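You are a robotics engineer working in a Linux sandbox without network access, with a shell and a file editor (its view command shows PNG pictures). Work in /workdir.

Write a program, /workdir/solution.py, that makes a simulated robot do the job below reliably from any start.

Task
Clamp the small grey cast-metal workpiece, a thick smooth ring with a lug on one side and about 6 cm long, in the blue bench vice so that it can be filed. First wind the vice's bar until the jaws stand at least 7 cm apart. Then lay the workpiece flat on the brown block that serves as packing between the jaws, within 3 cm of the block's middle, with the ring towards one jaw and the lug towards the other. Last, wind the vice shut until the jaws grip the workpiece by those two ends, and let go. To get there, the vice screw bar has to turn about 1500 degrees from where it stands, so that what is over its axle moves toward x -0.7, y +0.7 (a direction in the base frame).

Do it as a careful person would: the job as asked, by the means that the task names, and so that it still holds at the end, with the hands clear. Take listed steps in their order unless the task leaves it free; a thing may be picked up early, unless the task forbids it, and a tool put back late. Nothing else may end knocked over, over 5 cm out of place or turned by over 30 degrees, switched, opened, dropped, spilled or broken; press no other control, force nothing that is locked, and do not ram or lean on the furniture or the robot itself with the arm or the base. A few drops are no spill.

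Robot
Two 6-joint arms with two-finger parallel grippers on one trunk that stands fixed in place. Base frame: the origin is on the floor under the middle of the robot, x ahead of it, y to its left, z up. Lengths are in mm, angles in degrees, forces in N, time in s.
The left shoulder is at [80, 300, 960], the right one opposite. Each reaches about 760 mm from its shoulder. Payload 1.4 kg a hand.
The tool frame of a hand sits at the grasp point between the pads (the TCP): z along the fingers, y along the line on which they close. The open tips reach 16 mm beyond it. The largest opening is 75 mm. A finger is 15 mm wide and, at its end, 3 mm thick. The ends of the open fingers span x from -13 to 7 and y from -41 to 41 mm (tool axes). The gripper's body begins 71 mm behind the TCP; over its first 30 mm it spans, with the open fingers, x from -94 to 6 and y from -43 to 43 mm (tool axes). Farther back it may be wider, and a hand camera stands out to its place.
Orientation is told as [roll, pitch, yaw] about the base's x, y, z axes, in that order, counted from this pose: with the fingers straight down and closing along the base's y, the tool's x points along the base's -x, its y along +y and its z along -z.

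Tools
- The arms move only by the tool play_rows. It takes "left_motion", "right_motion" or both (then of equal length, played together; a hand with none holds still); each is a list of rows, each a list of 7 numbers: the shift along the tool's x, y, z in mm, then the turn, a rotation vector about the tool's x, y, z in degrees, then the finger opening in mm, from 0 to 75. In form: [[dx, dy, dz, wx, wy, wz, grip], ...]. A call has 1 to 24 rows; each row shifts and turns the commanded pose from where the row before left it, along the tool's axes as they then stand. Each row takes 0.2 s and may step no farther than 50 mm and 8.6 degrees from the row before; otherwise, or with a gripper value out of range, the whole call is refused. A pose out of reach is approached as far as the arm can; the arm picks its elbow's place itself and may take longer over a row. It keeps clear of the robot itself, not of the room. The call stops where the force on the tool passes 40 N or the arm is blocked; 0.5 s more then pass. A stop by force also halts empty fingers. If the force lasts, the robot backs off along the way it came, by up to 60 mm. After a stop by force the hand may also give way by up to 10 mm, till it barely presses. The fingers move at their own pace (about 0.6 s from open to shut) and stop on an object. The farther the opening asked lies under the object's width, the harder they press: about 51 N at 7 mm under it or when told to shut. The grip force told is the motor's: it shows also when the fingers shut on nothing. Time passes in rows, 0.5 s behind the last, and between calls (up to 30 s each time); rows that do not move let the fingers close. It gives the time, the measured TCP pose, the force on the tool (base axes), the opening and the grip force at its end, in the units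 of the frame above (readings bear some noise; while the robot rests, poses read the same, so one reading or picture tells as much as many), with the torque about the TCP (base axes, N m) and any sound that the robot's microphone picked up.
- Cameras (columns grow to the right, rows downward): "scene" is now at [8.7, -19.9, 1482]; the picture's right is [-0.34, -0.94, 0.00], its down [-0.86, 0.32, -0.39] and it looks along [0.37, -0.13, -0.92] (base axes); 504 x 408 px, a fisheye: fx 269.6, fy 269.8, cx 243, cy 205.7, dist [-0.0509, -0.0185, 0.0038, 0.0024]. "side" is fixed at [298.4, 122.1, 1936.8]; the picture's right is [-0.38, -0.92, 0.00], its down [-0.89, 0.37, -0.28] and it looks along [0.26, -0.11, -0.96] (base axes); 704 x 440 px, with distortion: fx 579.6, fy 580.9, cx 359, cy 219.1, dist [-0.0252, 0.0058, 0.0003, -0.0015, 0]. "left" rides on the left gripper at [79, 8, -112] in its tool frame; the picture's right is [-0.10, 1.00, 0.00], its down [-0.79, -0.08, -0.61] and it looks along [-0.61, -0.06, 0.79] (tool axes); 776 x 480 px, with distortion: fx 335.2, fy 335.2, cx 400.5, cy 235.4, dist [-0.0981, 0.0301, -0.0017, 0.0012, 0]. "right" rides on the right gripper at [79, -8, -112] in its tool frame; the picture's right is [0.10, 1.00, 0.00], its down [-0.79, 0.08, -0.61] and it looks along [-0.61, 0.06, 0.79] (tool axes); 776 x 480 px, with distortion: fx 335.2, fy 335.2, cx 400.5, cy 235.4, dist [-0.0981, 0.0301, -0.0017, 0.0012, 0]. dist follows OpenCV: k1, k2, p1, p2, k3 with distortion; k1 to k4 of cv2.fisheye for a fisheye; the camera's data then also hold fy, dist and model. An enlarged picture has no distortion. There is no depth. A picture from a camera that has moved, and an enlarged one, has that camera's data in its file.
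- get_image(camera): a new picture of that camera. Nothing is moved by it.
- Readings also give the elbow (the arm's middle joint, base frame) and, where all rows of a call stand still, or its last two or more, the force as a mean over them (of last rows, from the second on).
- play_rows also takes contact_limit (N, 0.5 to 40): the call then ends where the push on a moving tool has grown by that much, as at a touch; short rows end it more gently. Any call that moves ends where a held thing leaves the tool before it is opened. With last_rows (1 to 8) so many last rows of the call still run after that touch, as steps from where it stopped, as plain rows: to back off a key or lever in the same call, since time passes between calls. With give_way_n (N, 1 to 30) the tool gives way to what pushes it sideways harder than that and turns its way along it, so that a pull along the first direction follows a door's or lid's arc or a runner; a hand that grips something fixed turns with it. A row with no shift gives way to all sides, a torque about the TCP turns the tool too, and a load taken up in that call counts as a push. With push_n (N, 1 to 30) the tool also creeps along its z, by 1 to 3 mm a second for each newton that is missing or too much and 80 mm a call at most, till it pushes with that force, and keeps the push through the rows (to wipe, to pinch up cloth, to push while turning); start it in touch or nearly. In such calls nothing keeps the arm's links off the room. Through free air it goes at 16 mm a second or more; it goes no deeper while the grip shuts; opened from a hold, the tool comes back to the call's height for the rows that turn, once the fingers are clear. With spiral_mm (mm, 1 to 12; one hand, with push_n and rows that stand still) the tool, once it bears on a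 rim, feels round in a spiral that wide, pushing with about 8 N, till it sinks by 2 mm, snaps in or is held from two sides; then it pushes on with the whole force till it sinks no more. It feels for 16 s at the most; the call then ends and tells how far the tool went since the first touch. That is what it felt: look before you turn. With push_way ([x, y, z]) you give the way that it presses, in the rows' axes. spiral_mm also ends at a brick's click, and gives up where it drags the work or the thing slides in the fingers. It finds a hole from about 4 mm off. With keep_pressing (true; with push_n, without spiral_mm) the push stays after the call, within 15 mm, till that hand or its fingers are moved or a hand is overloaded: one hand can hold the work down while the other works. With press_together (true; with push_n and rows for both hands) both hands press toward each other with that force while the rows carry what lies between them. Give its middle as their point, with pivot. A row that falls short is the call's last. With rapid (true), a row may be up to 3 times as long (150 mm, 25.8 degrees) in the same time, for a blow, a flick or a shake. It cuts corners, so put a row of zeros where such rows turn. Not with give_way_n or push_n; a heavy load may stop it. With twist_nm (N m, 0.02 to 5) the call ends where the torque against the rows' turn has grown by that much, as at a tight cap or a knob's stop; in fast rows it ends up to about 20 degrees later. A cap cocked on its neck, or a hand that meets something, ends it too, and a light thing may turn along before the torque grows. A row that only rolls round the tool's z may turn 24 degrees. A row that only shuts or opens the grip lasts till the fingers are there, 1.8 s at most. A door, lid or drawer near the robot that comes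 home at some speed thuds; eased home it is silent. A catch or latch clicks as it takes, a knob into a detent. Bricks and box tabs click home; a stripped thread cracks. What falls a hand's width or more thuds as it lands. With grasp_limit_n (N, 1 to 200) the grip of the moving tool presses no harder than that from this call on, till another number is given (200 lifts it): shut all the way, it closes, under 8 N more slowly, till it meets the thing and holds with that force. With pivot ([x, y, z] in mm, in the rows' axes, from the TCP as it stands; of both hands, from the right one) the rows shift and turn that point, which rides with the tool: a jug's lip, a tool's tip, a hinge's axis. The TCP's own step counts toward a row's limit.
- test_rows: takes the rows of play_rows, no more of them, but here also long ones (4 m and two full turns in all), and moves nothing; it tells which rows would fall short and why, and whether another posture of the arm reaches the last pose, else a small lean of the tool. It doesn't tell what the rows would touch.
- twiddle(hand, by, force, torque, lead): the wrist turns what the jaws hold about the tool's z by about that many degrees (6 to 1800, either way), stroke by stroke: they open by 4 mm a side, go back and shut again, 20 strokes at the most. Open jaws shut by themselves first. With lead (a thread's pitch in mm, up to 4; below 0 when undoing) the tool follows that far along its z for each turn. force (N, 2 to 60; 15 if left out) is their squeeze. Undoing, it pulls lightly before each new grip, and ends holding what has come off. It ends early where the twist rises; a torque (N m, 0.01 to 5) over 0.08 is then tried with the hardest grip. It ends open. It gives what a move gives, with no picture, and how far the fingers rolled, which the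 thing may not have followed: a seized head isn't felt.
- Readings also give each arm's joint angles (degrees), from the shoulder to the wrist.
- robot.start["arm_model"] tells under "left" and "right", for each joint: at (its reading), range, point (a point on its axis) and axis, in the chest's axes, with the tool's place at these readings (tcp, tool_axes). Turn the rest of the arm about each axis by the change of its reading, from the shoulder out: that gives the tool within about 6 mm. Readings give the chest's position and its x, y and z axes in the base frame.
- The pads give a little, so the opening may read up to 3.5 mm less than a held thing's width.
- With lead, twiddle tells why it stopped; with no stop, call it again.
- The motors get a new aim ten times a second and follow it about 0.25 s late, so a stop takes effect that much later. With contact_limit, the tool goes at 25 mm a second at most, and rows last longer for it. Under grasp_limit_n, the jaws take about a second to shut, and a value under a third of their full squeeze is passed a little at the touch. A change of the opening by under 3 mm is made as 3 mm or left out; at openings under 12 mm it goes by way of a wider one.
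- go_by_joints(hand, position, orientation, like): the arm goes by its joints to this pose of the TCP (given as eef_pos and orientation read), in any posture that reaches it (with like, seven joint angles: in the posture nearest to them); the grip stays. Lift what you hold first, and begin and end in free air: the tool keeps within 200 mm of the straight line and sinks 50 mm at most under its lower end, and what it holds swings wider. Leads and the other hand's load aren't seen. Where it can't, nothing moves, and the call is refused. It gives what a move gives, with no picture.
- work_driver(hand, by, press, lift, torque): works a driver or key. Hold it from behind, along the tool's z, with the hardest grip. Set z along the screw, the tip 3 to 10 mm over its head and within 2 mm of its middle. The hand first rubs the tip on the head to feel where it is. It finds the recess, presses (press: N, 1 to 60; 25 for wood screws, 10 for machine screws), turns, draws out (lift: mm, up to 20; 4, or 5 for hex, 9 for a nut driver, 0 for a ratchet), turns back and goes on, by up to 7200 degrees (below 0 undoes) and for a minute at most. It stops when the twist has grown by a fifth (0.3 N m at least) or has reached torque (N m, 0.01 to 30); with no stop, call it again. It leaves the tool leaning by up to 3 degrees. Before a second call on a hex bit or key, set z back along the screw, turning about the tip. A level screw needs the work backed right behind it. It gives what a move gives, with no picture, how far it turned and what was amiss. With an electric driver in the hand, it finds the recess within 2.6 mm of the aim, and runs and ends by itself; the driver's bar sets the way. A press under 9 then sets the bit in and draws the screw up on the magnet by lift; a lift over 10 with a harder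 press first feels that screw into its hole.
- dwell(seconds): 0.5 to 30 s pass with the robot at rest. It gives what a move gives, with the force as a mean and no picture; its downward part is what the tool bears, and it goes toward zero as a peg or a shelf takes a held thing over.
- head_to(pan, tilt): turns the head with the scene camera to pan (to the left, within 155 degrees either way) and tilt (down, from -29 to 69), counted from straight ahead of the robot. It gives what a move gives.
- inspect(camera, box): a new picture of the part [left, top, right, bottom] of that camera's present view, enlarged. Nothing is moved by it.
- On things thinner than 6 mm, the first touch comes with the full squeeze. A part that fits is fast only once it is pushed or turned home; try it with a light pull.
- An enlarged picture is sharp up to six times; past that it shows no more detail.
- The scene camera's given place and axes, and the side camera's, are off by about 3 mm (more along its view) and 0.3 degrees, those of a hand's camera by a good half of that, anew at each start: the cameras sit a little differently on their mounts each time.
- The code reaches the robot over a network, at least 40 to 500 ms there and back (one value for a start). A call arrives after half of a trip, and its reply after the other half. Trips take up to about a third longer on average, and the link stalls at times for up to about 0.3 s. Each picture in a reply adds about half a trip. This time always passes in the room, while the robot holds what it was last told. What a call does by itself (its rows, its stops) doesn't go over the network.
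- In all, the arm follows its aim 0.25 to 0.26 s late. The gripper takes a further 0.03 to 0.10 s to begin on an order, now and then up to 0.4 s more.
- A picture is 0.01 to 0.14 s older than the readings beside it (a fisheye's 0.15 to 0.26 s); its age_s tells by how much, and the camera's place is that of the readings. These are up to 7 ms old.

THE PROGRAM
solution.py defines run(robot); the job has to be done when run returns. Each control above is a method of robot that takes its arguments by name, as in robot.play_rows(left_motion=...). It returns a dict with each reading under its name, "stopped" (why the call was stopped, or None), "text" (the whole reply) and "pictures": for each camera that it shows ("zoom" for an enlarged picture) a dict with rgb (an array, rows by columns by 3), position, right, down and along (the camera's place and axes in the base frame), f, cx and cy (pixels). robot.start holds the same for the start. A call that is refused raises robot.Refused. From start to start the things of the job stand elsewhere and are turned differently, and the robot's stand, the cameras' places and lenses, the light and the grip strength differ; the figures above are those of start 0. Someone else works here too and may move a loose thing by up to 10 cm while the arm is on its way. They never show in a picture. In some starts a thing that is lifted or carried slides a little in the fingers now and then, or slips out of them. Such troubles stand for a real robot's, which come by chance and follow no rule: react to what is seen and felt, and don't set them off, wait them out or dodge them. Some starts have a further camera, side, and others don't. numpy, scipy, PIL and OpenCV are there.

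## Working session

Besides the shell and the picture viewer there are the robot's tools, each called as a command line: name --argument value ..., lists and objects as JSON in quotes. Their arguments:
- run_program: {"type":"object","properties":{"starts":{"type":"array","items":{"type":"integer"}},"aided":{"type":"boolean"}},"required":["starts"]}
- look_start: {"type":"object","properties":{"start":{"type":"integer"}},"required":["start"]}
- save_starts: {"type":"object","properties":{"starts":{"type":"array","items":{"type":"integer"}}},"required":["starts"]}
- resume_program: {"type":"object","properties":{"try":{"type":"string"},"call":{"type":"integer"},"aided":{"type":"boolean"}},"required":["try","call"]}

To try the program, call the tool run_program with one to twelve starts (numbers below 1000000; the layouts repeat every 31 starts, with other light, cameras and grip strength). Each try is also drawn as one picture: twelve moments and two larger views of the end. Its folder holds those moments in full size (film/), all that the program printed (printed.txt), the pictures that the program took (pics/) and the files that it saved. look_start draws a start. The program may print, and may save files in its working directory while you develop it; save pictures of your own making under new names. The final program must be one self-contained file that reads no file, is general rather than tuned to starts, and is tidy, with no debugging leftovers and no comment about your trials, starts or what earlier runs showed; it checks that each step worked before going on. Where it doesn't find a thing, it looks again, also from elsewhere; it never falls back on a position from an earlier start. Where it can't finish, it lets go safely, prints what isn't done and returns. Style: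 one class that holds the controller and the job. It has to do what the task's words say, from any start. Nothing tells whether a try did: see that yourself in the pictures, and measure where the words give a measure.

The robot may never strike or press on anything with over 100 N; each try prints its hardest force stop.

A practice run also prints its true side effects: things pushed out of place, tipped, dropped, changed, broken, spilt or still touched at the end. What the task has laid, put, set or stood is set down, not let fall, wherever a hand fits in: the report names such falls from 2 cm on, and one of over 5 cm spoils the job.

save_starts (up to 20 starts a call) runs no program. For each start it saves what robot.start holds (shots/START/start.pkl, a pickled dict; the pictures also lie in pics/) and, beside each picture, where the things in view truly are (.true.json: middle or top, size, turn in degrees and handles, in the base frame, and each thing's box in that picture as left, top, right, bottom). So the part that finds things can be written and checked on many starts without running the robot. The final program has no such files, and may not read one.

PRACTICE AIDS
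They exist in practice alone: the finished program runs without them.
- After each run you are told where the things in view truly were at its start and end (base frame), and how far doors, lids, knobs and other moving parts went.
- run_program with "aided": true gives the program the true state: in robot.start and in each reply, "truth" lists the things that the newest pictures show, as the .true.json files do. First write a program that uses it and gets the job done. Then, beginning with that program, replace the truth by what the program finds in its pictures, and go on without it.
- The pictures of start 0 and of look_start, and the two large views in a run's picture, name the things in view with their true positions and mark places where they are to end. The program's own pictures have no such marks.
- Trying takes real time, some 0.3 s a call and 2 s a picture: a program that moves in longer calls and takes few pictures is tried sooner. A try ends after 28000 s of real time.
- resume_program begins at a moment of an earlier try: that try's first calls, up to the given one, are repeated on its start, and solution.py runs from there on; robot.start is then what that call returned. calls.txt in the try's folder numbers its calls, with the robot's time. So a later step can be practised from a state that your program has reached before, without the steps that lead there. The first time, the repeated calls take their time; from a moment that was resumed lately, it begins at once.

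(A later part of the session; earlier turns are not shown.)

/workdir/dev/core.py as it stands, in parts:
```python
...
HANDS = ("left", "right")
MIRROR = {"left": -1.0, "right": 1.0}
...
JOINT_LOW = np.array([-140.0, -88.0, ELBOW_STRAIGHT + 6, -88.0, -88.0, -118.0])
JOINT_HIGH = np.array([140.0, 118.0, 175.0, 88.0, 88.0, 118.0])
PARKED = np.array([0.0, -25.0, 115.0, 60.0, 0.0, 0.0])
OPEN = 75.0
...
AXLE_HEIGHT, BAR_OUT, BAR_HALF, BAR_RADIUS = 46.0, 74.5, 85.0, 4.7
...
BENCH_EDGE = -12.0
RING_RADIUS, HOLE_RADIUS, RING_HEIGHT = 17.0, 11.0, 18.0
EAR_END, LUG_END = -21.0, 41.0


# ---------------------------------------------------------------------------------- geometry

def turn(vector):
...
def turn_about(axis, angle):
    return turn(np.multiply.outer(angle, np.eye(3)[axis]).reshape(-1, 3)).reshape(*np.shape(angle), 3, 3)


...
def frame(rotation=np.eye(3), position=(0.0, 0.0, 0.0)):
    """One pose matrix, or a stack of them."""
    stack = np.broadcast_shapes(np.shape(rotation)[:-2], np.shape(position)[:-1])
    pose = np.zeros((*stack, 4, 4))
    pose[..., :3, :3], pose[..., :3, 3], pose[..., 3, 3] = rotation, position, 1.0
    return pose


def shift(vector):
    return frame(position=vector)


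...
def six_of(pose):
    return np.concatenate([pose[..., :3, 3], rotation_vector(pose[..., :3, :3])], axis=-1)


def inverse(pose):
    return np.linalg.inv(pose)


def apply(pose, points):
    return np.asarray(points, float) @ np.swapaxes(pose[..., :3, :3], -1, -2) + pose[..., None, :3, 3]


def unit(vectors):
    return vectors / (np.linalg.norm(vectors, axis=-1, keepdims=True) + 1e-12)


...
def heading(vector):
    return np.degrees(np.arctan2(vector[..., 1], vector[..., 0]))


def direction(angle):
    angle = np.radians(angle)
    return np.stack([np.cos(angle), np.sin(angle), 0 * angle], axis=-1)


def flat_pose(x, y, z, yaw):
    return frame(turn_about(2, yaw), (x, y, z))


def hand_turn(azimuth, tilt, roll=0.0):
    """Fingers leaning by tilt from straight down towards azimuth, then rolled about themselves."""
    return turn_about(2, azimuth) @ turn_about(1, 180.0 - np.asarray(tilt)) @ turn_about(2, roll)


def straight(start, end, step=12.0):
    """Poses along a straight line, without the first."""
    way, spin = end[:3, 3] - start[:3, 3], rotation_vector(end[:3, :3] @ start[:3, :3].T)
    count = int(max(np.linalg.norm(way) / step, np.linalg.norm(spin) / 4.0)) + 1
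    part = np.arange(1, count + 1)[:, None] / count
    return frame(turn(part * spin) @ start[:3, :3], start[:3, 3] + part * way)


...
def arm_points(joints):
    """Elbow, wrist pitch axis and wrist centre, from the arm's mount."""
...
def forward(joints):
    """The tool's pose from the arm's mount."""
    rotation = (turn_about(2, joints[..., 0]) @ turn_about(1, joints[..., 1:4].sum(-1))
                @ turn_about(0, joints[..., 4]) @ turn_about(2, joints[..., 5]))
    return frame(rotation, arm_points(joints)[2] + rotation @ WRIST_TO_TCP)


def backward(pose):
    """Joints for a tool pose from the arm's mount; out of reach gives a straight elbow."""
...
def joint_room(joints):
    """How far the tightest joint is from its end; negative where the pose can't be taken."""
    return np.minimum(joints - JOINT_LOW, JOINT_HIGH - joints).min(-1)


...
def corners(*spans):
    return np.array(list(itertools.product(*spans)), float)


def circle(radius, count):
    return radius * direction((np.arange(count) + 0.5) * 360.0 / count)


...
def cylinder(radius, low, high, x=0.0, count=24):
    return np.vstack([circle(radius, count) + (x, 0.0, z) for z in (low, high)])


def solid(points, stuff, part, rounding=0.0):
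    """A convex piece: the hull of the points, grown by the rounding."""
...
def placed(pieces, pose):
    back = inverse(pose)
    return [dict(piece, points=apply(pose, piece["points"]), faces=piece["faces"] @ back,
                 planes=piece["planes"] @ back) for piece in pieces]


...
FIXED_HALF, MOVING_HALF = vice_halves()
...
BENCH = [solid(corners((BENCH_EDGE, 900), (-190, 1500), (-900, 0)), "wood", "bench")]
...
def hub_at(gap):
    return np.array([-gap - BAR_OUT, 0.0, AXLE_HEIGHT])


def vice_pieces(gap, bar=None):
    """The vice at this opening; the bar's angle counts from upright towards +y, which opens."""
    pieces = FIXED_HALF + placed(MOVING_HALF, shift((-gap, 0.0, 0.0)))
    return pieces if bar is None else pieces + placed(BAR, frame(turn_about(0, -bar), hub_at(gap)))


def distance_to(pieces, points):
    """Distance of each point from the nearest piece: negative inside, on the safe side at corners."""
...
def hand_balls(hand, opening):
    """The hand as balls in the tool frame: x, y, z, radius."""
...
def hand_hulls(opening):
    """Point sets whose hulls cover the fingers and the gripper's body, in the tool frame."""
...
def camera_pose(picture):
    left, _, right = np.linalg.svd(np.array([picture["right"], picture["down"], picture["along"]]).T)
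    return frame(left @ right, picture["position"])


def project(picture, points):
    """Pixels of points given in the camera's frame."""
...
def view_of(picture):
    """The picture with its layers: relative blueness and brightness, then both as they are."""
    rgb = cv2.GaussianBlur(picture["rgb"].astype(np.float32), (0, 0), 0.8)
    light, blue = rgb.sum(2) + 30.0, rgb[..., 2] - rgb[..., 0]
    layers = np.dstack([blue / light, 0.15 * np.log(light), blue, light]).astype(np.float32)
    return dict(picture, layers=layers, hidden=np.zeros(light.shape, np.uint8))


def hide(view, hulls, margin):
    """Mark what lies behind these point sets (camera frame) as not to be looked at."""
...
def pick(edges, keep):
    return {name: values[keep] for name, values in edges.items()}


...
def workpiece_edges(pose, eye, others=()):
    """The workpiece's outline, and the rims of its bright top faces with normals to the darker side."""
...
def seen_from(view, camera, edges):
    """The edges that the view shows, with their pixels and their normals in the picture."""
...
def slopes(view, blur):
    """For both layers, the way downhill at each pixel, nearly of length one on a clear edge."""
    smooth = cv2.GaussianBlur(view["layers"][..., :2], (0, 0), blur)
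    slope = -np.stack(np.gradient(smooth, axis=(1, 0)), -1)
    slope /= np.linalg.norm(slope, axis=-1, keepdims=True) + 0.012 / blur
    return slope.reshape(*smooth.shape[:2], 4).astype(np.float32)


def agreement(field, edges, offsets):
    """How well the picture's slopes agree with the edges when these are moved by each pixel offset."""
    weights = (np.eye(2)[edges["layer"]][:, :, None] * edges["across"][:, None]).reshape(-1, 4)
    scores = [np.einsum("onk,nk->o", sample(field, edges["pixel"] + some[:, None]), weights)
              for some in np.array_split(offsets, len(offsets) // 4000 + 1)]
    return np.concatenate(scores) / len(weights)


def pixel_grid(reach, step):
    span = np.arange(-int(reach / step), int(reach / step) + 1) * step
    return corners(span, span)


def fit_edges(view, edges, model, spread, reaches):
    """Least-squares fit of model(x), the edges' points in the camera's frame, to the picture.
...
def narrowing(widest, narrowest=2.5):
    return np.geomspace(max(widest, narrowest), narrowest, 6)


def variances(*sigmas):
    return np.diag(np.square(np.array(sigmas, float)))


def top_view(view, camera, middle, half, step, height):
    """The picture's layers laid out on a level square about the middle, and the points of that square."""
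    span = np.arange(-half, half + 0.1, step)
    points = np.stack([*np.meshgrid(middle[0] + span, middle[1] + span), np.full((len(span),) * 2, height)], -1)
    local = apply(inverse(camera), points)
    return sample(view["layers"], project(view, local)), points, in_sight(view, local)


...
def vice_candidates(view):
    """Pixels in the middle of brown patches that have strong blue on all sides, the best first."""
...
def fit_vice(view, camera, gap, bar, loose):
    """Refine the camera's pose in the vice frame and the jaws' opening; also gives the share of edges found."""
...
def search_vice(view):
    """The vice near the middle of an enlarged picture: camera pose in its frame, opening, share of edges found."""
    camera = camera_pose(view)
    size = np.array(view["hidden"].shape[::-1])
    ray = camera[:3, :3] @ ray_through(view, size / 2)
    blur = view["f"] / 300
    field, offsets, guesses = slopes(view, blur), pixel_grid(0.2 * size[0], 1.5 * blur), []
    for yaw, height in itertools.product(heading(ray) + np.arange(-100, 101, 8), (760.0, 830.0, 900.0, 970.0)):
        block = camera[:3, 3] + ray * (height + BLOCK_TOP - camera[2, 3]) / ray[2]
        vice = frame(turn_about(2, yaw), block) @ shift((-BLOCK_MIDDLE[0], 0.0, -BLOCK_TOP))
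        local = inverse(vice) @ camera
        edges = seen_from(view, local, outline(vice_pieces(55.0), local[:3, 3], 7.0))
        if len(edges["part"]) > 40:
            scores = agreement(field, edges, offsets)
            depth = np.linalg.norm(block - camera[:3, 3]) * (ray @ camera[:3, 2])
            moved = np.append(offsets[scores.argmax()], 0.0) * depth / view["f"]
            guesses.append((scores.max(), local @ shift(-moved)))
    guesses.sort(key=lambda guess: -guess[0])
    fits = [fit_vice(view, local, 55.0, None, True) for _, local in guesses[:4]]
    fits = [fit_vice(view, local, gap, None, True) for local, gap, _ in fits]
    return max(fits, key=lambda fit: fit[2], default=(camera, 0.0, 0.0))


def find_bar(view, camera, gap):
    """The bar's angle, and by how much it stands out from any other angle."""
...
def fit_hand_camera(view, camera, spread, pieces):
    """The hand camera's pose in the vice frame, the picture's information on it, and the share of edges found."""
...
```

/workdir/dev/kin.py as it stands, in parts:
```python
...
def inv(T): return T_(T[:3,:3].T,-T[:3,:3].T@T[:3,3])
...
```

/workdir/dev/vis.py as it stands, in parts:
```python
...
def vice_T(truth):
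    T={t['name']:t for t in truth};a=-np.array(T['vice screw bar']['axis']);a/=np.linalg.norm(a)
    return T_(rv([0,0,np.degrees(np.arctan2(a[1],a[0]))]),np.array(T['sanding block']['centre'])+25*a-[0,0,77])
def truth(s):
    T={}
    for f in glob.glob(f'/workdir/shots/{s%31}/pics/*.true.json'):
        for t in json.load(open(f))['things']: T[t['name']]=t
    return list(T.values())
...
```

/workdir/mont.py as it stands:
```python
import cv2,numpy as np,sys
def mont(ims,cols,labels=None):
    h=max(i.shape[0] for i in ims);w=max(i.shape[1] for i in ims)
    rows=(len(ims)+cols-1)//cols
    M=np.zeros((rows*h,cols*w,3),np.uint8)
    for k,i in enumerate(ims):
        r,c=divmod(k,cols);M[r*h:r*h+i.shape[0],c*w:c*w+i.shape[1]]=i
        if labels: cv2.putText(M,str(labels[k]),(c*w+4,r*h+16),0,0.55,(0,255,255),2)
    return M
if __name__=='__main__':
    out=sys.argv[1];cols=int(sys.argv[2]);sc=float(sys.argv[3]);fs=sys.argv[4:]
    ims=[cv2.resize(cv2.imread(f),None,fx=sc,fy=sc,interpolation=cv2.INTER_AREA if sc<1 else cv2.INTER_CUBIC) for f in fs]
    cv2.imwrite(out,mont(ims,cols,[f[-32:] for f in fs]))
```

```bash
cd /workdir; python3 - <<'E'
s=open('dev/core.py').read()
s=s.replace("PARKED = np.array([0.0, -25.0, 115.0, 60.0, 0.0, 0.0])","PARKED = np.array([0.0, -30.0, 105.0, 70.0, 0.0, 0.0])")
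s=s.replace("""    fits = [fit_vice(view, local, 55.0, None, True) for _, local in guesses[:4]]
    fits = [fit_vice(view, local, gap, None, True) for local, gap, _ in fits]
    return max(fits, key=lambda fit: fit[2], default=(camera, 0.0, 0.0))
""","""    fits = [fit_vice(view, local, 55.0, None, True) for _, local in guesses[:4]]
    camera, gap, _ = max(fits, key=lambda fit: fit[2], default=(camera, 55.0, 0.0))
    fits = [fit_vice(view, camera @ shift((0.0, down, 0.0)), gap + wider, None, True)
            for wider, down in itertools.product((-6.0, 0.0, 6.0, 14.0), (-3.0, 3.0))]
    return max(fits, key=lambda fit: fit[2])
""")
s+='''

def ring_candidates(view, camera, middle, half, floor, count):
    """The places on a level square where the picture looks most like the ring's top face."""
    step = 1.2
    layers, points, visible = top_view(view, camera, middle, half, step, floor + RING_HEIGHT)
    field = slopes(dict(layers=layers), 1.2) * visible[..., None]
    span = np.arange(-16, 17) * step
    spokes = np.dstack(np.meshgrid(span, span))
    radius = np.linalg.norm(spokes, axis=2)
    outer, inner = (np.exp(-0.5 * ((radius - rim) / step) ** 2) for rim in (RING_RADIUS, HOLE_RADIUS))
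    kernel = np.dstack([unit(spokes) * outer[..., None], unit(spokes) * (0.6 * outer - 1.5 * inner)[..., None]])
    score = sum(cv2.filter2D(np.float32(field[..., k]), -1, np.float32(kernel[..., k])) for k in range(4))
    places = []
    for _ in range(count):
        column, row = cv2.minMaxLoc(score)[3]
        places.append(points[row, column] - (0.0, 0.0, RING_HEIGHT))
        cv2.circle(score, (column, row), 14, -1e3, -1)
    return places


def fit_workpiece(view, camera, pose, spread, widest, others):
    """Refine the workpiece's place and yaw; also gives the share of the ring's and of the lug's edges found."""
    for reach in (widest, 3.0):
        edges = seen_from(view, camera, workpiece_edges(pose, camera[:3, 3], others))
        if (edges["part"] == "ring").sum() < 25:
            return pose, 0.0, 0.0
        own, onward = apply(inverse(pose), edges["point"]), inverse(camera) @ pose
        x, _, found = fit_edges(view, edges, lambda x: apply(onward @ flat_pose(*x), own), spread, narrowing(reach))
        pose = pose @ flat_pose(*x)
    ring = edges["part"] == "ring"
    return pose, found[ring].mean(), found[~ring].sum() / max((~ring).sum(), 20)


def search_workpiece(view, camera, place, others):
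    """The workpiece lying flat with its ring near this place: its pose and the shares of edges found."""
    eye, field = camera[:3, 3], slopes(view, 1.3)
    edges = seen_from(view, camera, workpiece_edges(shift(place), eye, others))
    edges = pick(edges, edges["part"] == "ring")
    if len(edges["part"]) < 25:
        return shift(place), 0.0, 0.0
    nearby = place + np.c_[pixel_grid(4.0, 0.5), np.zeros(17 * 17)]
    pixels = project(view, apply(inverse(camera), np.vstack([place, nearby])))
    place = nearby[agreement(field, edges, pixels[1:] - pixels[0]).argmax()]
    guesses = []
    for yaw in np.arange(0.0, 360.0, 6.0):
        pose = flat_pose(*place, yaw)
        edges = seen_from(view, camera, workpiece_edges(pose, eye, others))
        edges = pick(edges, edges["part"] != "ring")
        count = len(edges["part"])
        if count:
            guesses.append((agreement(field, edges, pixel_grid(1.0, 1.0)).max() * count / (count + 25), pose))
    guesses.sort(key=lambda guess: -guess[0])
    fits = [fit_workpiece(view, camera, pose, variances(3, 3, 0.01, 6), 4.0, others) for _, pose in guesses[:3]]
    return max(fits, key=lambda fit: fit[1] + fit[2], default=(shift(place), 0.0, 0.0))
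'''
open('dev/core.py','w').write(s)
E
cat > dev/job.py <<'E'


# --------------------------------------------------------------------------------------- job

class ViceJob:
    """The controller and the job."""

    def __init__(self, robot):
        self.robot = robot
        self.reading = robot.start
        chest = np.array(robot.start["chest position"])
        self.mount = {hand: chest + (60.0, -300.0 * MIRROR[hand], 0.0) for hand in HANDS}
        self.aim = {hand: self.read_joints(hand) for hand in HANDS}
        self.lag = {hand: np.zeros(6) for hand in HANDS}
        self.opening = {hand: OPEN for hand in HANDS}
        self.home = {hand: PARKED.copy() for hand in HANDS}
        # What the readings miss: an offset for each joint and a shift of the arm's mount.
        self.error = {hand: np.zeros(9) for hand in HANDS}
        self.doubt = {hand: variances(1, 1, 1, 2.5, 2.5, 2.5, 4, 4, 4) for hand in HANDS}
        self.sighted_at = {hand: PARKED for hand in HANDS}
        self.scene = None
        self.vice = np.eye(4)
        self.scene_to_vice = np.eye(4)
        self.gap = 0.0
        self.bar = 0.0
        self.clutter = []

    # ---------------------------------------------------------------------------- the arms

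    def read_joints(self, hand):
        angles = np.array(self.reading[hand + "_joint angles"])[[0, 1, 3, 4, 5, 6]] - (0, 0, 0, 0, 90, 0)
        return angles * (MIRROR[hand], 1, 1, 1, MIRROR[hand], MIRROR[hand])

    def joints(self, hand):
        return self.read_joints(hand) + self.error[hand][:6]

    def target(self, hand):
        """The true joints at which the arm was last told to be."""
        return self.aim[hand] - self.lag[hand] + self.error[hand][:6]

    def mount_pose(self, hand):
        return inverse(self.vice) @ shift(self.mount[hand] + self.error[hand][6:])

    def tool(self, hand, joints=None):
        return self.mount_pose(hand) @ forward(self.joints(hand) if joints is None else joints)

    def solve(self, hand, poses):
        return backward(inverse(self.mount_pose(hand)) @ poses)

    def room_in_joints(self, hand, joints):
        return np.minimum(joint_room(joints), joint_room(joints - self.error[hand][:6]) + 2.0)

    def move(self, hand, path, speed=40.0, opening=None, rest=0, **limits):
        """Go through these true joint postures at no more than speed mm a row; gives why it stopped, if it did."""
        if opening is not None:
            self.opening[hand] = float(opening)
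        aims = np.vstack([self.aim[hand], np.atleast_2d(path) - self.error[hand][:6] + self.lag[hand]])
        aims[1:] = np.clip(aims[1:], JOINT_LOW - (0, 0, 3, 0, 0, 0), JOINT_HIGH)
        aims = self.paced(aims, speed)
        aims = np.vstack([aims] + [aims[-1]] * rest)
        poses = forward(aims)
        steps = six_of(inverse(poses[:-1]) @ poses[1:])
        for first in range(0, len(steps), 24):
            rows = [[*step.tolist(), self.opening[hand]] for step in steps[first:first + 24]]
            self.reading = self.robot.play_rows(**{hand + "_motion": rows}, **limits)
            self.aim[hand] = aims[first + len(rows)]
            if self.reading["stopped"]:
                self.aim[hand], self.lag[hand] = self.read_joints(hand), np.zeros(6)
                return self.reading["stopped"]
        return None

    @staticmethod
    def paced(postures, speed):
        """The same path in even steps, each of which fits into one row."""
        fine = np.vstack([postures[:1]] + [np.linspace(start, end, int(np.abs(end - start).max()) + 2)[1:]
                                           for start, end in zip(postures, postures[1:])])
        poses = forward(fine)
        steps = six_of(inverse(poses[:-1]) @ poses[1:])
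        effort = np.max([np.linalg.norm(steps[:, :3], axis=1) / speed, np.linalg.norm(steps[:, 3:], axis=1) / 8.0,
                         np.abs(np.diff(fine, axis=0)).max(1) / 10.0], axis=0)
        spent = np.concatenate([[0.0], np.cumsum(effort + 1e-9)])
        marks = np.linspace(0.0, spent[-1], int(spent[-1]) + 2)
        return np.stack([np.interp(marks, spent, joint) for joint in fine.T], axis=1)

    def settle(self, hand, tolerance=1.5, tries=3):
        """Lean the command so that the soft arm comes to rest where it was told."""
        target = self.target(hand)
        for _ in range(tries):
            miss = six_of(inverse(forward(target)) @ forward(self.joints(hand)))
            if np.linalg.norm(miss[:3]) < tolerance:
                break
            self.lag[hand] = self.lag[hand] + 0.8 * (target - self.joints(hand))
            self.move(hand, target)

    def slide(self, hand, pose, speed=15.0, **options):
        """Take the tool straight to this pose in the vice frame."""
        return self.move(hand, self.solve(hand, straight(self.tool(hand, self.target(hand)), pose)), speed, **options)

    def set_opening(self, hand, opening, **limits):
        self.move(hand, self.target(hand), opening=opening, rest=1, **limits)

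    def surroundings(self):
        """All that a travelling hand keeps away from, with room for low things on the bench and tall ones beside it."""
        swept = cylinder(BAR_HALF + 3, -6, 6, count=12)[:, ::-1] + hub_at(self.gap)
        blocks = [corners((BENCH_EDGE, 900), (-190, 1500), (-900, 25)), swept,
                  corners((60, 900), (-1000, -190), (-900, 135)), corners((330, 900), (-1000, 1500), (0, 320))]
        return vice_pieces(self.gap) + [solid(points, "wood", "room") for points in blocks] + self.trunk()

    def trunk(self):
        height = self.mount["left"][2]
        blocks = [corners((-120, 115), (-380, 380), (0, height - 60)), corners((-120, 10), (-60, 60), (0, height + 600))]
        return placed([solid(points, "steel", "robot") for points in blocks], inverse(self.vice))

    def body_balls(self, hand, joints, opening):
        """Middles in the vice frame and radii of balls that make up the hand and the forearm."""
        balls = hand_balls(hand, opening)
        elbow, wrist, _ = arm_points(joints)
        arm = np.stack([elbow + part * (wrist - elbow) for part in (0.0, 0.25, 0.5, 0.75, 1.0)], axis=-2)
        middles = np.concatenate([apply(forward(joints), balls[:, :3]), arm], axis=-2)
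        return apply(self.mount_pose(hand), middles), np.concatenate([balls[:, 3], np.full(5, 42.0)])

    def clearance(self, hand, joints, opening, pieces):
        middles, radii = self.body_balls(hand, joints, opening)
        return (distance_to(pieces, middles) - radii).min(-1)

    def route(self, hand, goal):
        """The shortest clear way through the joints to this posture, over raised and folded postures if need be."""
        pieces, opening = self.surroundings(), self.opening[hand]
        stops = [self.target(hand), goal]
        for end in stops[:2]:
            stops += [end - (0, up, 0, 0, 0, 0) for up in (8, 20, 35)] + [np.append(end[0], PARKED[1:])]
            stops += [self.solve(hand, self.tool(hand, end) @ shift((0.0, 0.0, -back))) for back in (40, 90)]
        stops = stops[:2] + [stop for stop in stops[2:] if joint_room(stop) > 0]
        own_room = self.clearance(hand, np.array(stops[:2]), opening, pieces)
        queue, done = [(0.0, 0, [0])], set()
        while queue:
            cost, here, way = heapq.heappop(queue)
            if here in done:
                continue
            if len(way) > 1:
                leg = np.linspace(stops[way[-2]], stops[here], 24)
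                from_ends = np.linalg.norm(forward(leg)[:, None, :3, 3] - forward(np.array(stops[:2]))[:, :3, 3], axis=2)
                needed = np.minimum((own_room - 3.0 + 0.2 * from_ends).min(1), 30.0)
                cost += 100.0 * np.maximum(needed - self.clearance(hand, leg, opening, pieces), 0).max()
                if way[-1] >= 0 and cost > queue[0][0] if queue else False:
                    pass
            done.add(here)
        return None

    def travel(self, hand, goal, speed=45.0):
        """Go to this posture by a clear way."""
        way = self.route(hand, goal)
        start = self.target(hand) + self.lag[hand]
        self.lag[hand] = np.zeros(6)
        stopped = self.move(hand, np.vstack([start, way]), speed)
        if stopped:
            raise RuntimeError(f"the {hand} arm was stopped on its way: {stopped}")

    def park(self, hand):
        self.travel(hand, self.home[hand])

    def fold_arms(self):
        """From the start, straight up and then back, out of the scene camera's way."""
        for hand in HANDS:
            start = self.tool(hand)
            self.home[hand][0] = self.joints(hand)[0]
            lift = self.solve(hand, straight(start, shift((0.0, 0.0, 80.0)) @ start))
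            self.move(hand, np.vstack([lift, self.home[hand]]))

    # ------------------------------------------------------------------------------- looking

    def turn_head(self, pan, tilt):
        self.reading = self.robot.head_to(pan=float(pan), tilt=float(np.clip(tilt, 0.0, 68.0)))
        self.scene = view_of(self.robot.get_image(camera="scene")["pictures"]["scene"])

    def enlarge(self, pixel, half):
        """An enlarged view about this pixel of the scene camera, with the arms marked as hiding what is behind them."""
        size = np.array(self.scene["hidden"].shape[::-1])
        pixel = np.clip(pixel, half, size - half - 1)
        box = [int(value) for value in (*(pixel - half), *(pixel + half))]
        view = view_of(self.robot.inspect(camera="scene", box=box)["pictures"]["zoom"])
        back = inverse(camera_pose(view)) @ self.vice
        for hand in HANDS:
            middles, radii = self.body_balls(hand, self.joints(hand), self.opening[hand])
            hulls = [apply(self.tool(hand), hull) for hull in hand_hulls(self.opening[hand])]
            hulls += [middle + radius * np.vstack([circle(1.0, 8), np.eye(3), -np.eye(3)])
                      for middle, radius in zip(middles, radii) if radius > 0]
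            hide(view, [apply(back, hull) for hull in hulls], 0.008)
        return view

    def look_at(self, point, half):
        """An enlarged view of what lies within half mm of this point, and the camera's pose in the vice frame."""
        local = apply(inverse(self.scene_to_vice @ camera_pose(self.scene)), [point])[0]
        pixels = np.clip(self.scene["f"] * half / np.linalg.norm(local), len(self.scene["hidden"][0]) / 12, 150)
        view = self.enlarge(project(self.scene, local), pixels)
        return view, self.scene_to_vice @ camera_pose(view)

    def adopt_vice(self, view, camera, gap):
        self.scene_to_vice, self.gap = camera @ inverse(camera_pose(view)), gap
        seen = inverse(self.scene_to_vice)
        self.vice = flat_pose(*apply(seen, [(0, 0, 70)])[0] - (0, 0, 70), heading(seen[:3, 0]))

    def find_vice(self):
        for pan, tilt in ((8, 45), (35, 40), (-25, 40), (8, 25), (70, 45), (-60, 45)):
            self.turn_head(pan, tilt)
            for pixel in vice_candidates(self.scene):
                view = self.enlarge(pixel, 0.22 * self.scene["f"])
                camera, gap, found = search_vice(view)
                if found > 0.62:
                    self.adopt_vice(view, camera, gap)
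                    sight = apply(self.vice, [(60.0, 110.0, 40.0)])[0] - self.scene["position"]
                    self.turn_head(heading(sight), np.degrees(np.arcsin(-unit(sight)[2])))
                    self.clear_the_view()
                    view, camera = self.look_at((0.0, 0.0, 65.0), 150.0)
                    fits = [fit_vice(view, camera, gap + wider, None, True) for wider in (-5.0, 0.0, 5.0)]
                    camera, gap, found = max(fits, key=lambda fit: fit[2])
                    if found > 0.62:
                        self.adopt_vice(view, camera, gap)
                        self.bar = find_bar(view, camera, gap)[0]
                        return
        raise RuntimeError("the vice was not found")

    def clear_the_view(self):
        """Swing the parked arms outward till they hide neither the vice nor the bench beside it."""
        eye = apply(inverse(self.vice), [self.scene["position"]])
        watched = np.vstack([corners((0, 350), (-100, 400), (0,)), corners((-170,), (-90, 90), (-30, 130))])
        cone = [solid(np.vstack([eye, watched]), "wood", "sight")]
        for hand in HANDS:
            homes = self.home[hand] + np.outer(np.arange(0, 81, 10), (-MIRROR[hand], 0, 0, 0, 0, 0))
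            homes = homes[np.abs(homes[:, 0]) <= max(80, abs(homes[0, 0]))]
            free = np.minimum(self.clearance(hand, homes, OPEN, cone), 10.0)
            if free.argmax() > 0:
                self.home[hand] = homes[free.argmax()]
                self.park(hand)

    def measure_vice(self):
        """Look at the jaws' opening and the bar's angle again."""
        view, camera = self.look_at((-15.0, 0.0, 65.0), 150.0)
        fits = [fit_vice(view, camera, gap, None, False) for gap in self.gap + np.arange(-9.0, 9.1, 4.5)]
        if max(fit[2] for fit in fits) < 0.65:
            fits += [fit_vice(view, camera, gap, None, False) for gap in np.arange(44.0, 83.0, 4.0)]
        camera, gap, found = max(fits, key=lambda fit: fit[2])
        if found < 0.5:
            raise RuntimeError("the vice's opening could not be measured")
        self.gap, self.bar = gap, find_bar(view, camera, gap)[0]

    def hand_view(self, hand):
        """A picture of the hand's camera with the fingers marked, and the camera's pose in the tool frame."""
        view = view_of(self.robot.get_image(camera=hand)["pictures"][hand])
        rotation = Rotation.from_euler("xyz", self.reading[hand + "_orientation"], degrees=True).as_matrix()
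        on_tool = inverse(frame(rotation @ turn_about(1, 180.0), self.reading[hand + "_eef_pos"])) @ camera_pose(view)
        hide(view, [apply(inverse(on_tool), hull) for hull in hand_hulls(self.reading[hand + "_finger_gap"])], 0.03)
        return view, on_tool

    def camera_model(self, hand, on_tool):
        """The hand camera's pose in the vice frame, and how it moves with each of the arm's errors."""
        def pose(error):
            mount = inverse(self.vice) @ shift(self.mount[hand] + error[6:])
            return mount @ forward(self.read_joints(hand) + error[:6]) @ on_tool
        camera = pose(self.error[hand])
        slope = [six_of(inverse(camera) @ pose(self.error[hand] + 0.01 * axis)) / 0.01 for axis in np.eye(9)]
        return camera, np.array(slope).T

    def correct_errors(self, hand, slope, miss, information):
        """Kalman step on the arm's errors, given the camera's measured miss and the information on it."""
        information = np.linalg.solve(np.eye(6) + information @ variances(0.5, 0.5, 0.5, 0.1, 0.1, 0.1), information)
        self.doubt[hand] = np.linalg.inv(np.linalg.inv(self.doubt[hand]) + slope.T @ information @ slope)
        self.error[hand] = self.error[hand] + self.doubt[hand] @ slope.T @ information @ miss

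    def sight_vice(self, hand, view=None):
        """Learn from the hand's camera where the hand truly is; tells whether the vice was seen well enough."""
        view, on_tool = view or self.hand_view(hand)
        moved = min(np.linalg.norm(self.read_joints(hand) - self.sighted_at[hand]) / 60.0, 1.0)
        self.doubt[hand] = self.doubt[hand] + moved * variances(0.1, 0.2, 0.2, 0.5, 0.5, 0.5, 1.5, 1.5, 1.5)
        self.sighted_at[hand] = self.read_joints(hand)
        camera, slope = self.camera_model(hand, on_tool)
        seen, information, found = fit_hand_camera(view, camera, slope @ self.doubt[hand] @ slope.T,
                                                   vice_pieces(self.gap, self.bar) + BENCH)
        if found > 0.55:
            self.correct_errors(hand, slope, six_of(inverse(camera) @ seen), information)
        return found > 0.55
E
python3 - <<'E'
s=open('/workdir/dev/job.py').read()
a=s.index("        own_room = self.clearance");b=s.index("    def travel")
s=s[:a]+'''        ends = np.array(stops[:2])
        room_at_ends = self.clearance(hand, ends, opening, pieces)

        def crowding(leg):
            from_ends = np.linalg.norm(forward(leg)[:, None, :3, 3] - forward(ends)[:, :3, 3], axis=2)
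            needed = np.minimum((room_at_ends - 3.0 + 0.15 * from_ends).min(1), 30.0)
            return max((needed - self.clearance(hand, leg, opening, pieces)).max(), 0.0)

        queue, done = [(0.0, True, [0])], set()
        while True:
            cost, checked, way = heapq.heappop(queue)
            if way[-1] in done:
                continue
            if not checked:
                penalty = 100.0 * crowding(np.linspace(stops[way[-2]], stops[way[-1]], 24))
                heapq.heappush(queue, (cost + penalty, True, way))
            elif way[-1] == 1:
                if cost > 2000.0:
                    raise RuntimeError(f"the {hand} arm has no clear way")
                return np.array([stops[stop] for stop in way[1:]])
            else:
                done.add(way[-1])
                for stop in set(range(len(stops))) - done:
                    length = np.abs(stops[stop] - stops[way[-1]]).max() + 3.0
                    heapq.heappush(queue, (cost + length, False, way + [stop]))

'''+s[b:]
s+='''
    # ------------------------------------------------------------------------------- winding

    @staticmethod
    def crank_poses(rotation, angles, gaps, back=0.0):
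        """Tool poses with the shut fingertips through the bar's plane, at these angles about the screw."""
        angles, gaps = np.broadcast_arrays(np.atleast_1d(angles), gaps)
        spot = hub_at(0.0) + np.outer(gaps + back, (-1.0, 0.0, 0.0)) + CRANK_RADIUS * direction(90.0 - angles)[:, (2, 0, 1)]
        return frame(rotation, spot - rotation @ CRANK_POINT)

    def plan_crank(self):
        """The hand, and its fixed turn in the vice frame, that goes round the screw with the most room."""
        angles, gaps = corners(np.arange(0, 360, 30), (48.0, 80.0)).T
        others, best = BENCH + self.trunk(), (0.0, None, None)
        for hand, azimuth, tilt, roll in itertools.product(HANDS, range(-30, 31, 10), range(60, 101, 10), range(-90, 91, 15)):
            rotation = hand_turn(azimuth, tilt, roll)
            poses = self.crank_poses(rotation, angles, gaps)
            joints = self.solve(hand, np.vstack([poses, self.crank_poses(rotation, angles, gaps, CRANK_STANDOFF)]))
            score = min(joint_room(joints).min() / 12.0, joint_room(joints - (0, 0, 15, 0, 0, 0)).min() / 5.0,
                        (90.0 - np.abs(joints[:, 4]).max()) / 25.0, 1.2)
            if score > best[0]:
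                middles, radii = self.body_balls(hand, joints[:len(poses)], 0.0)
                shank = np.linalg.norm(middles[0] - apply(poses[0], [CRANK_POINT]), axis=1) > 42.0
                before_bar = hub_at(0.0)[0] - gaps[:, None] - middles[..., 0] - radii
                room = min((distance_to(vice_pieces(0.0)[len(FIXED_HALF):], middles + np.outer(gaps, (1, 0, 0))[:, None])
                            - radii).min(), (distance_to(others, middles) - radii).min(), before_bar[:, shank].min())
                score = min(score, room / 16.0) + 0.1 * rotation[0, 2] - 0.1
                if score > best[0]:
                    best = (score, hand, rotation)
        if best[1] is None:
            raise RuntimeError("neither hand can go round the vice's screw")
        return best[1:]
'''
open('/workdir/dev/job.py','w').write(s)
s=open('/workdir/dev/core.py').read()
s=s.replace("EAR_END, LUG_END = -21.0, 41.0\n","""EAR_END, LUG_END = -21.0, 41.0

# Winding: the place on the shut fingers that pushes the bar, its circle, and the stand before it.
CRANK_POINT, CRANK_RADIUS, CRANK_STANDOFF = np.array([-3.0, 0.0, 3.0]), 58.0, 45.0
""")
open('/workdir/dev/core.py','w').write(s)
E
cat > dev/off.py <<'E'
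import sys,time;sys.path.insert(0,'/workdir/dev')
exec(open('/workdir/dev/core.py').read()+open('/workdir/dev/job.py').read())
from vis import truth,vice_T,mont,pickle
from types import SimpleNamespace
def wp_T(tr):
    t=[t for t in tr if t['name']=='cast alloy bracket'][0]
    return flat_pose(*t['centre'][:2],t['foot_top_z'][0],t['yaw']+180)@shift((-10,0,0))
def offline(s):
    j=ViceJob(SimpleNamespace(start=pickle.load(open(f'/workdir/shots/{s}/start.pkl','rb'))))
    j.vice=vice_T(truth(s));j.gap=50.;j.bar=30.
    for h in HANDS: j.aim[h]=PARKED.copy()
    return j
E
cat > dev/t6.py <<'E'
from off import *
for s in (0,1,2,3,4,5,6,12,13,15,16,17,23,27):
    j=offline(s);t=time.time();h,R=j.plan_crank();q=j.solve(h,j.crank_poses(R,np.arange(0,360,30),60.))
    w=j.route(h,j.solve(h,j.crank_poses(R,120,50.,45))[0])
    print(s,h,R[:,2].round(2),R[:,0].round(2),q.min(0).round(),q.max(0).round(),len(w),round(time.time()-t,1))
for s in (32,0,2,5,13,17):
    V=vice_T(truth(s));W=inverse(V)@wp_T(truth(s));L=pickle.load(open(f'runs/005_start{s}/log.pkl','rb'))
    v=view_of(L[1]['pic']);C,gap,q=search_vice(v);S=C@inverse(camera_pose(v))
    t=time.time();v=view_of(L[2]['pic']);C=S@camera_pose(v)
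    for p in ring_candidates(v,C,W[:3,3]+20,120,0,2):
        P,a,b=search_workpiece(v,C,p,vice_pieces(gap));print(s,round(gap,1),six_of(inverse(W)@P).round(1)[[0,1,5]],round(a,2),round(b,2),end=' | ')
    print(round(time.time()-t,1))
E
export OMP_NUM_THREADS=1; python3 dev/t6.py
```

```text
0 right [ 0.81 -0.47 -0.34] [ 0.41  0.88 -0.24] [ 20.  21. 113. -50.   4.  77.] [ 35.  40. 124. -27.  19.  82.] 1 0.4
1 left [ 0.85 -0.49 -0.17] [ 0.5   0.87 -0.  ] [-64.  22. 114. -76. -33.  83.] [-55.  48. 141. -48. -24.  85.] 2 0.4
2 left [ 0.81 -0.47 -0.34] [ 0.41  0.88 -0.24] [-43.  -0. 139. -59.  30.  87.] [-20.  27. 150. -23.  50. 101.] 2 0.3
3 left [1. 0. 0.] [ 0.  0. -1.] [-69.  35.  86. -73. -69.   0.] [-63.  59. 119. -49. -63.   0.] 2 0.4
4 left [ 0.85 -0.49 -0.17] [ 0.5   0.87 -0.  ] [-58.  26. 107. -72. -28.  85.] [-48.  51. 133. -46. -18.  87.] 3 0.5
5 left [1. 0. 0.] [ 0.  0. -1.] [-57.  37.  85. -71. -57.   0.] [-48.  60. 115. -48. -48.   0.] 3 0.5
6 left [1. 0. 0.] [ 0.  0. -1.] [-64.  39.  78. -69. -64.   0.] [-57.  62. 112. -45. -57.   0.] 3 0.5
12 left [ 0.94 -0.34  0.  ] [ 0.17  0.47 -0.87] [-69.  38.  81. -72. -49.  30.] [-63.  62. 116. -47. -43.  30.] 2 0.4
13 right [1. 0. 0.] [ 0.  0. -1.] [ 54.  42.  89. -65.   9.  -0.] [ 68.  60. 100. -48.  23.  -0.] 2 0.5
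15 right [ 0.85 -0.49 -0.17] [ 0.5   0.87 -0.  ] [ 55.  34. 103. -58.  39.  98.] [ 70.  53. 114. -37.  53. 104.] 2 0.5
16 left [1. 0. 0.] [ 0.  0. -1.] [-66.  46.  55. -61. -66.   0.] [-60.  72.  99. -34. -60.   0.] 3 0.4
17 right [0.94 0.34 0.  ] [ 0.17 -0.47 -0.87] [  0.  40.  85. -69. -65. -30.] [ 11.  61. 109. -48. -54. -30.] 2 0.4
23 left [ 0.81 -0.47 -0.34] [ 0.41  0.88 -0.24] [-53.  14. 114. -56. -22.  67.] [-41.  38. 137. -28. -11.  71.] 2 0.4
27 left [1. 0. 0.] [ 0.  0. -1.] [-59.  44.  67. -64. -59.   0.] [-52.  67. 104. -40. -52.   0.] 3 0.5
32 50.3 [ 0.1 -1.1 -0.5] 1.0 0.93 | 32 50.3 [109.   69.5  74. ] 0.0 0.0 | 0.5
0 50.2 [-0.4 -0.8 -0.6] 0.99 0.94 | 0 50.2 [ 19.2 -18.8 107.5] 0.33 0.21 | 1.0
2 50.6 [ 0.2 -0.3  0. ] 0.99 0.99 | 2 50.6 [  81.1   28.7 -125. ] 0.0 0.0 | 0.5
5 51.0 [ 0.2 -0.1  0.4] 0.99 0.94 | 5 51.0 [-102.4   27.  -131.5] 0.32 0.3 | 1.0
13 51.1 [-0.5 -0.3  0.2] 1.0 0.99 | 13 51.1 [-144.2   40.5  163.8] 0.33 0.43 | 1.0
17 49.8 [ 0.9  1.4 -0.4] 0.99 1.0 | 17 49.8 [  24.7   13.6 -135.6] 0.35 0.38 | 1.0
```

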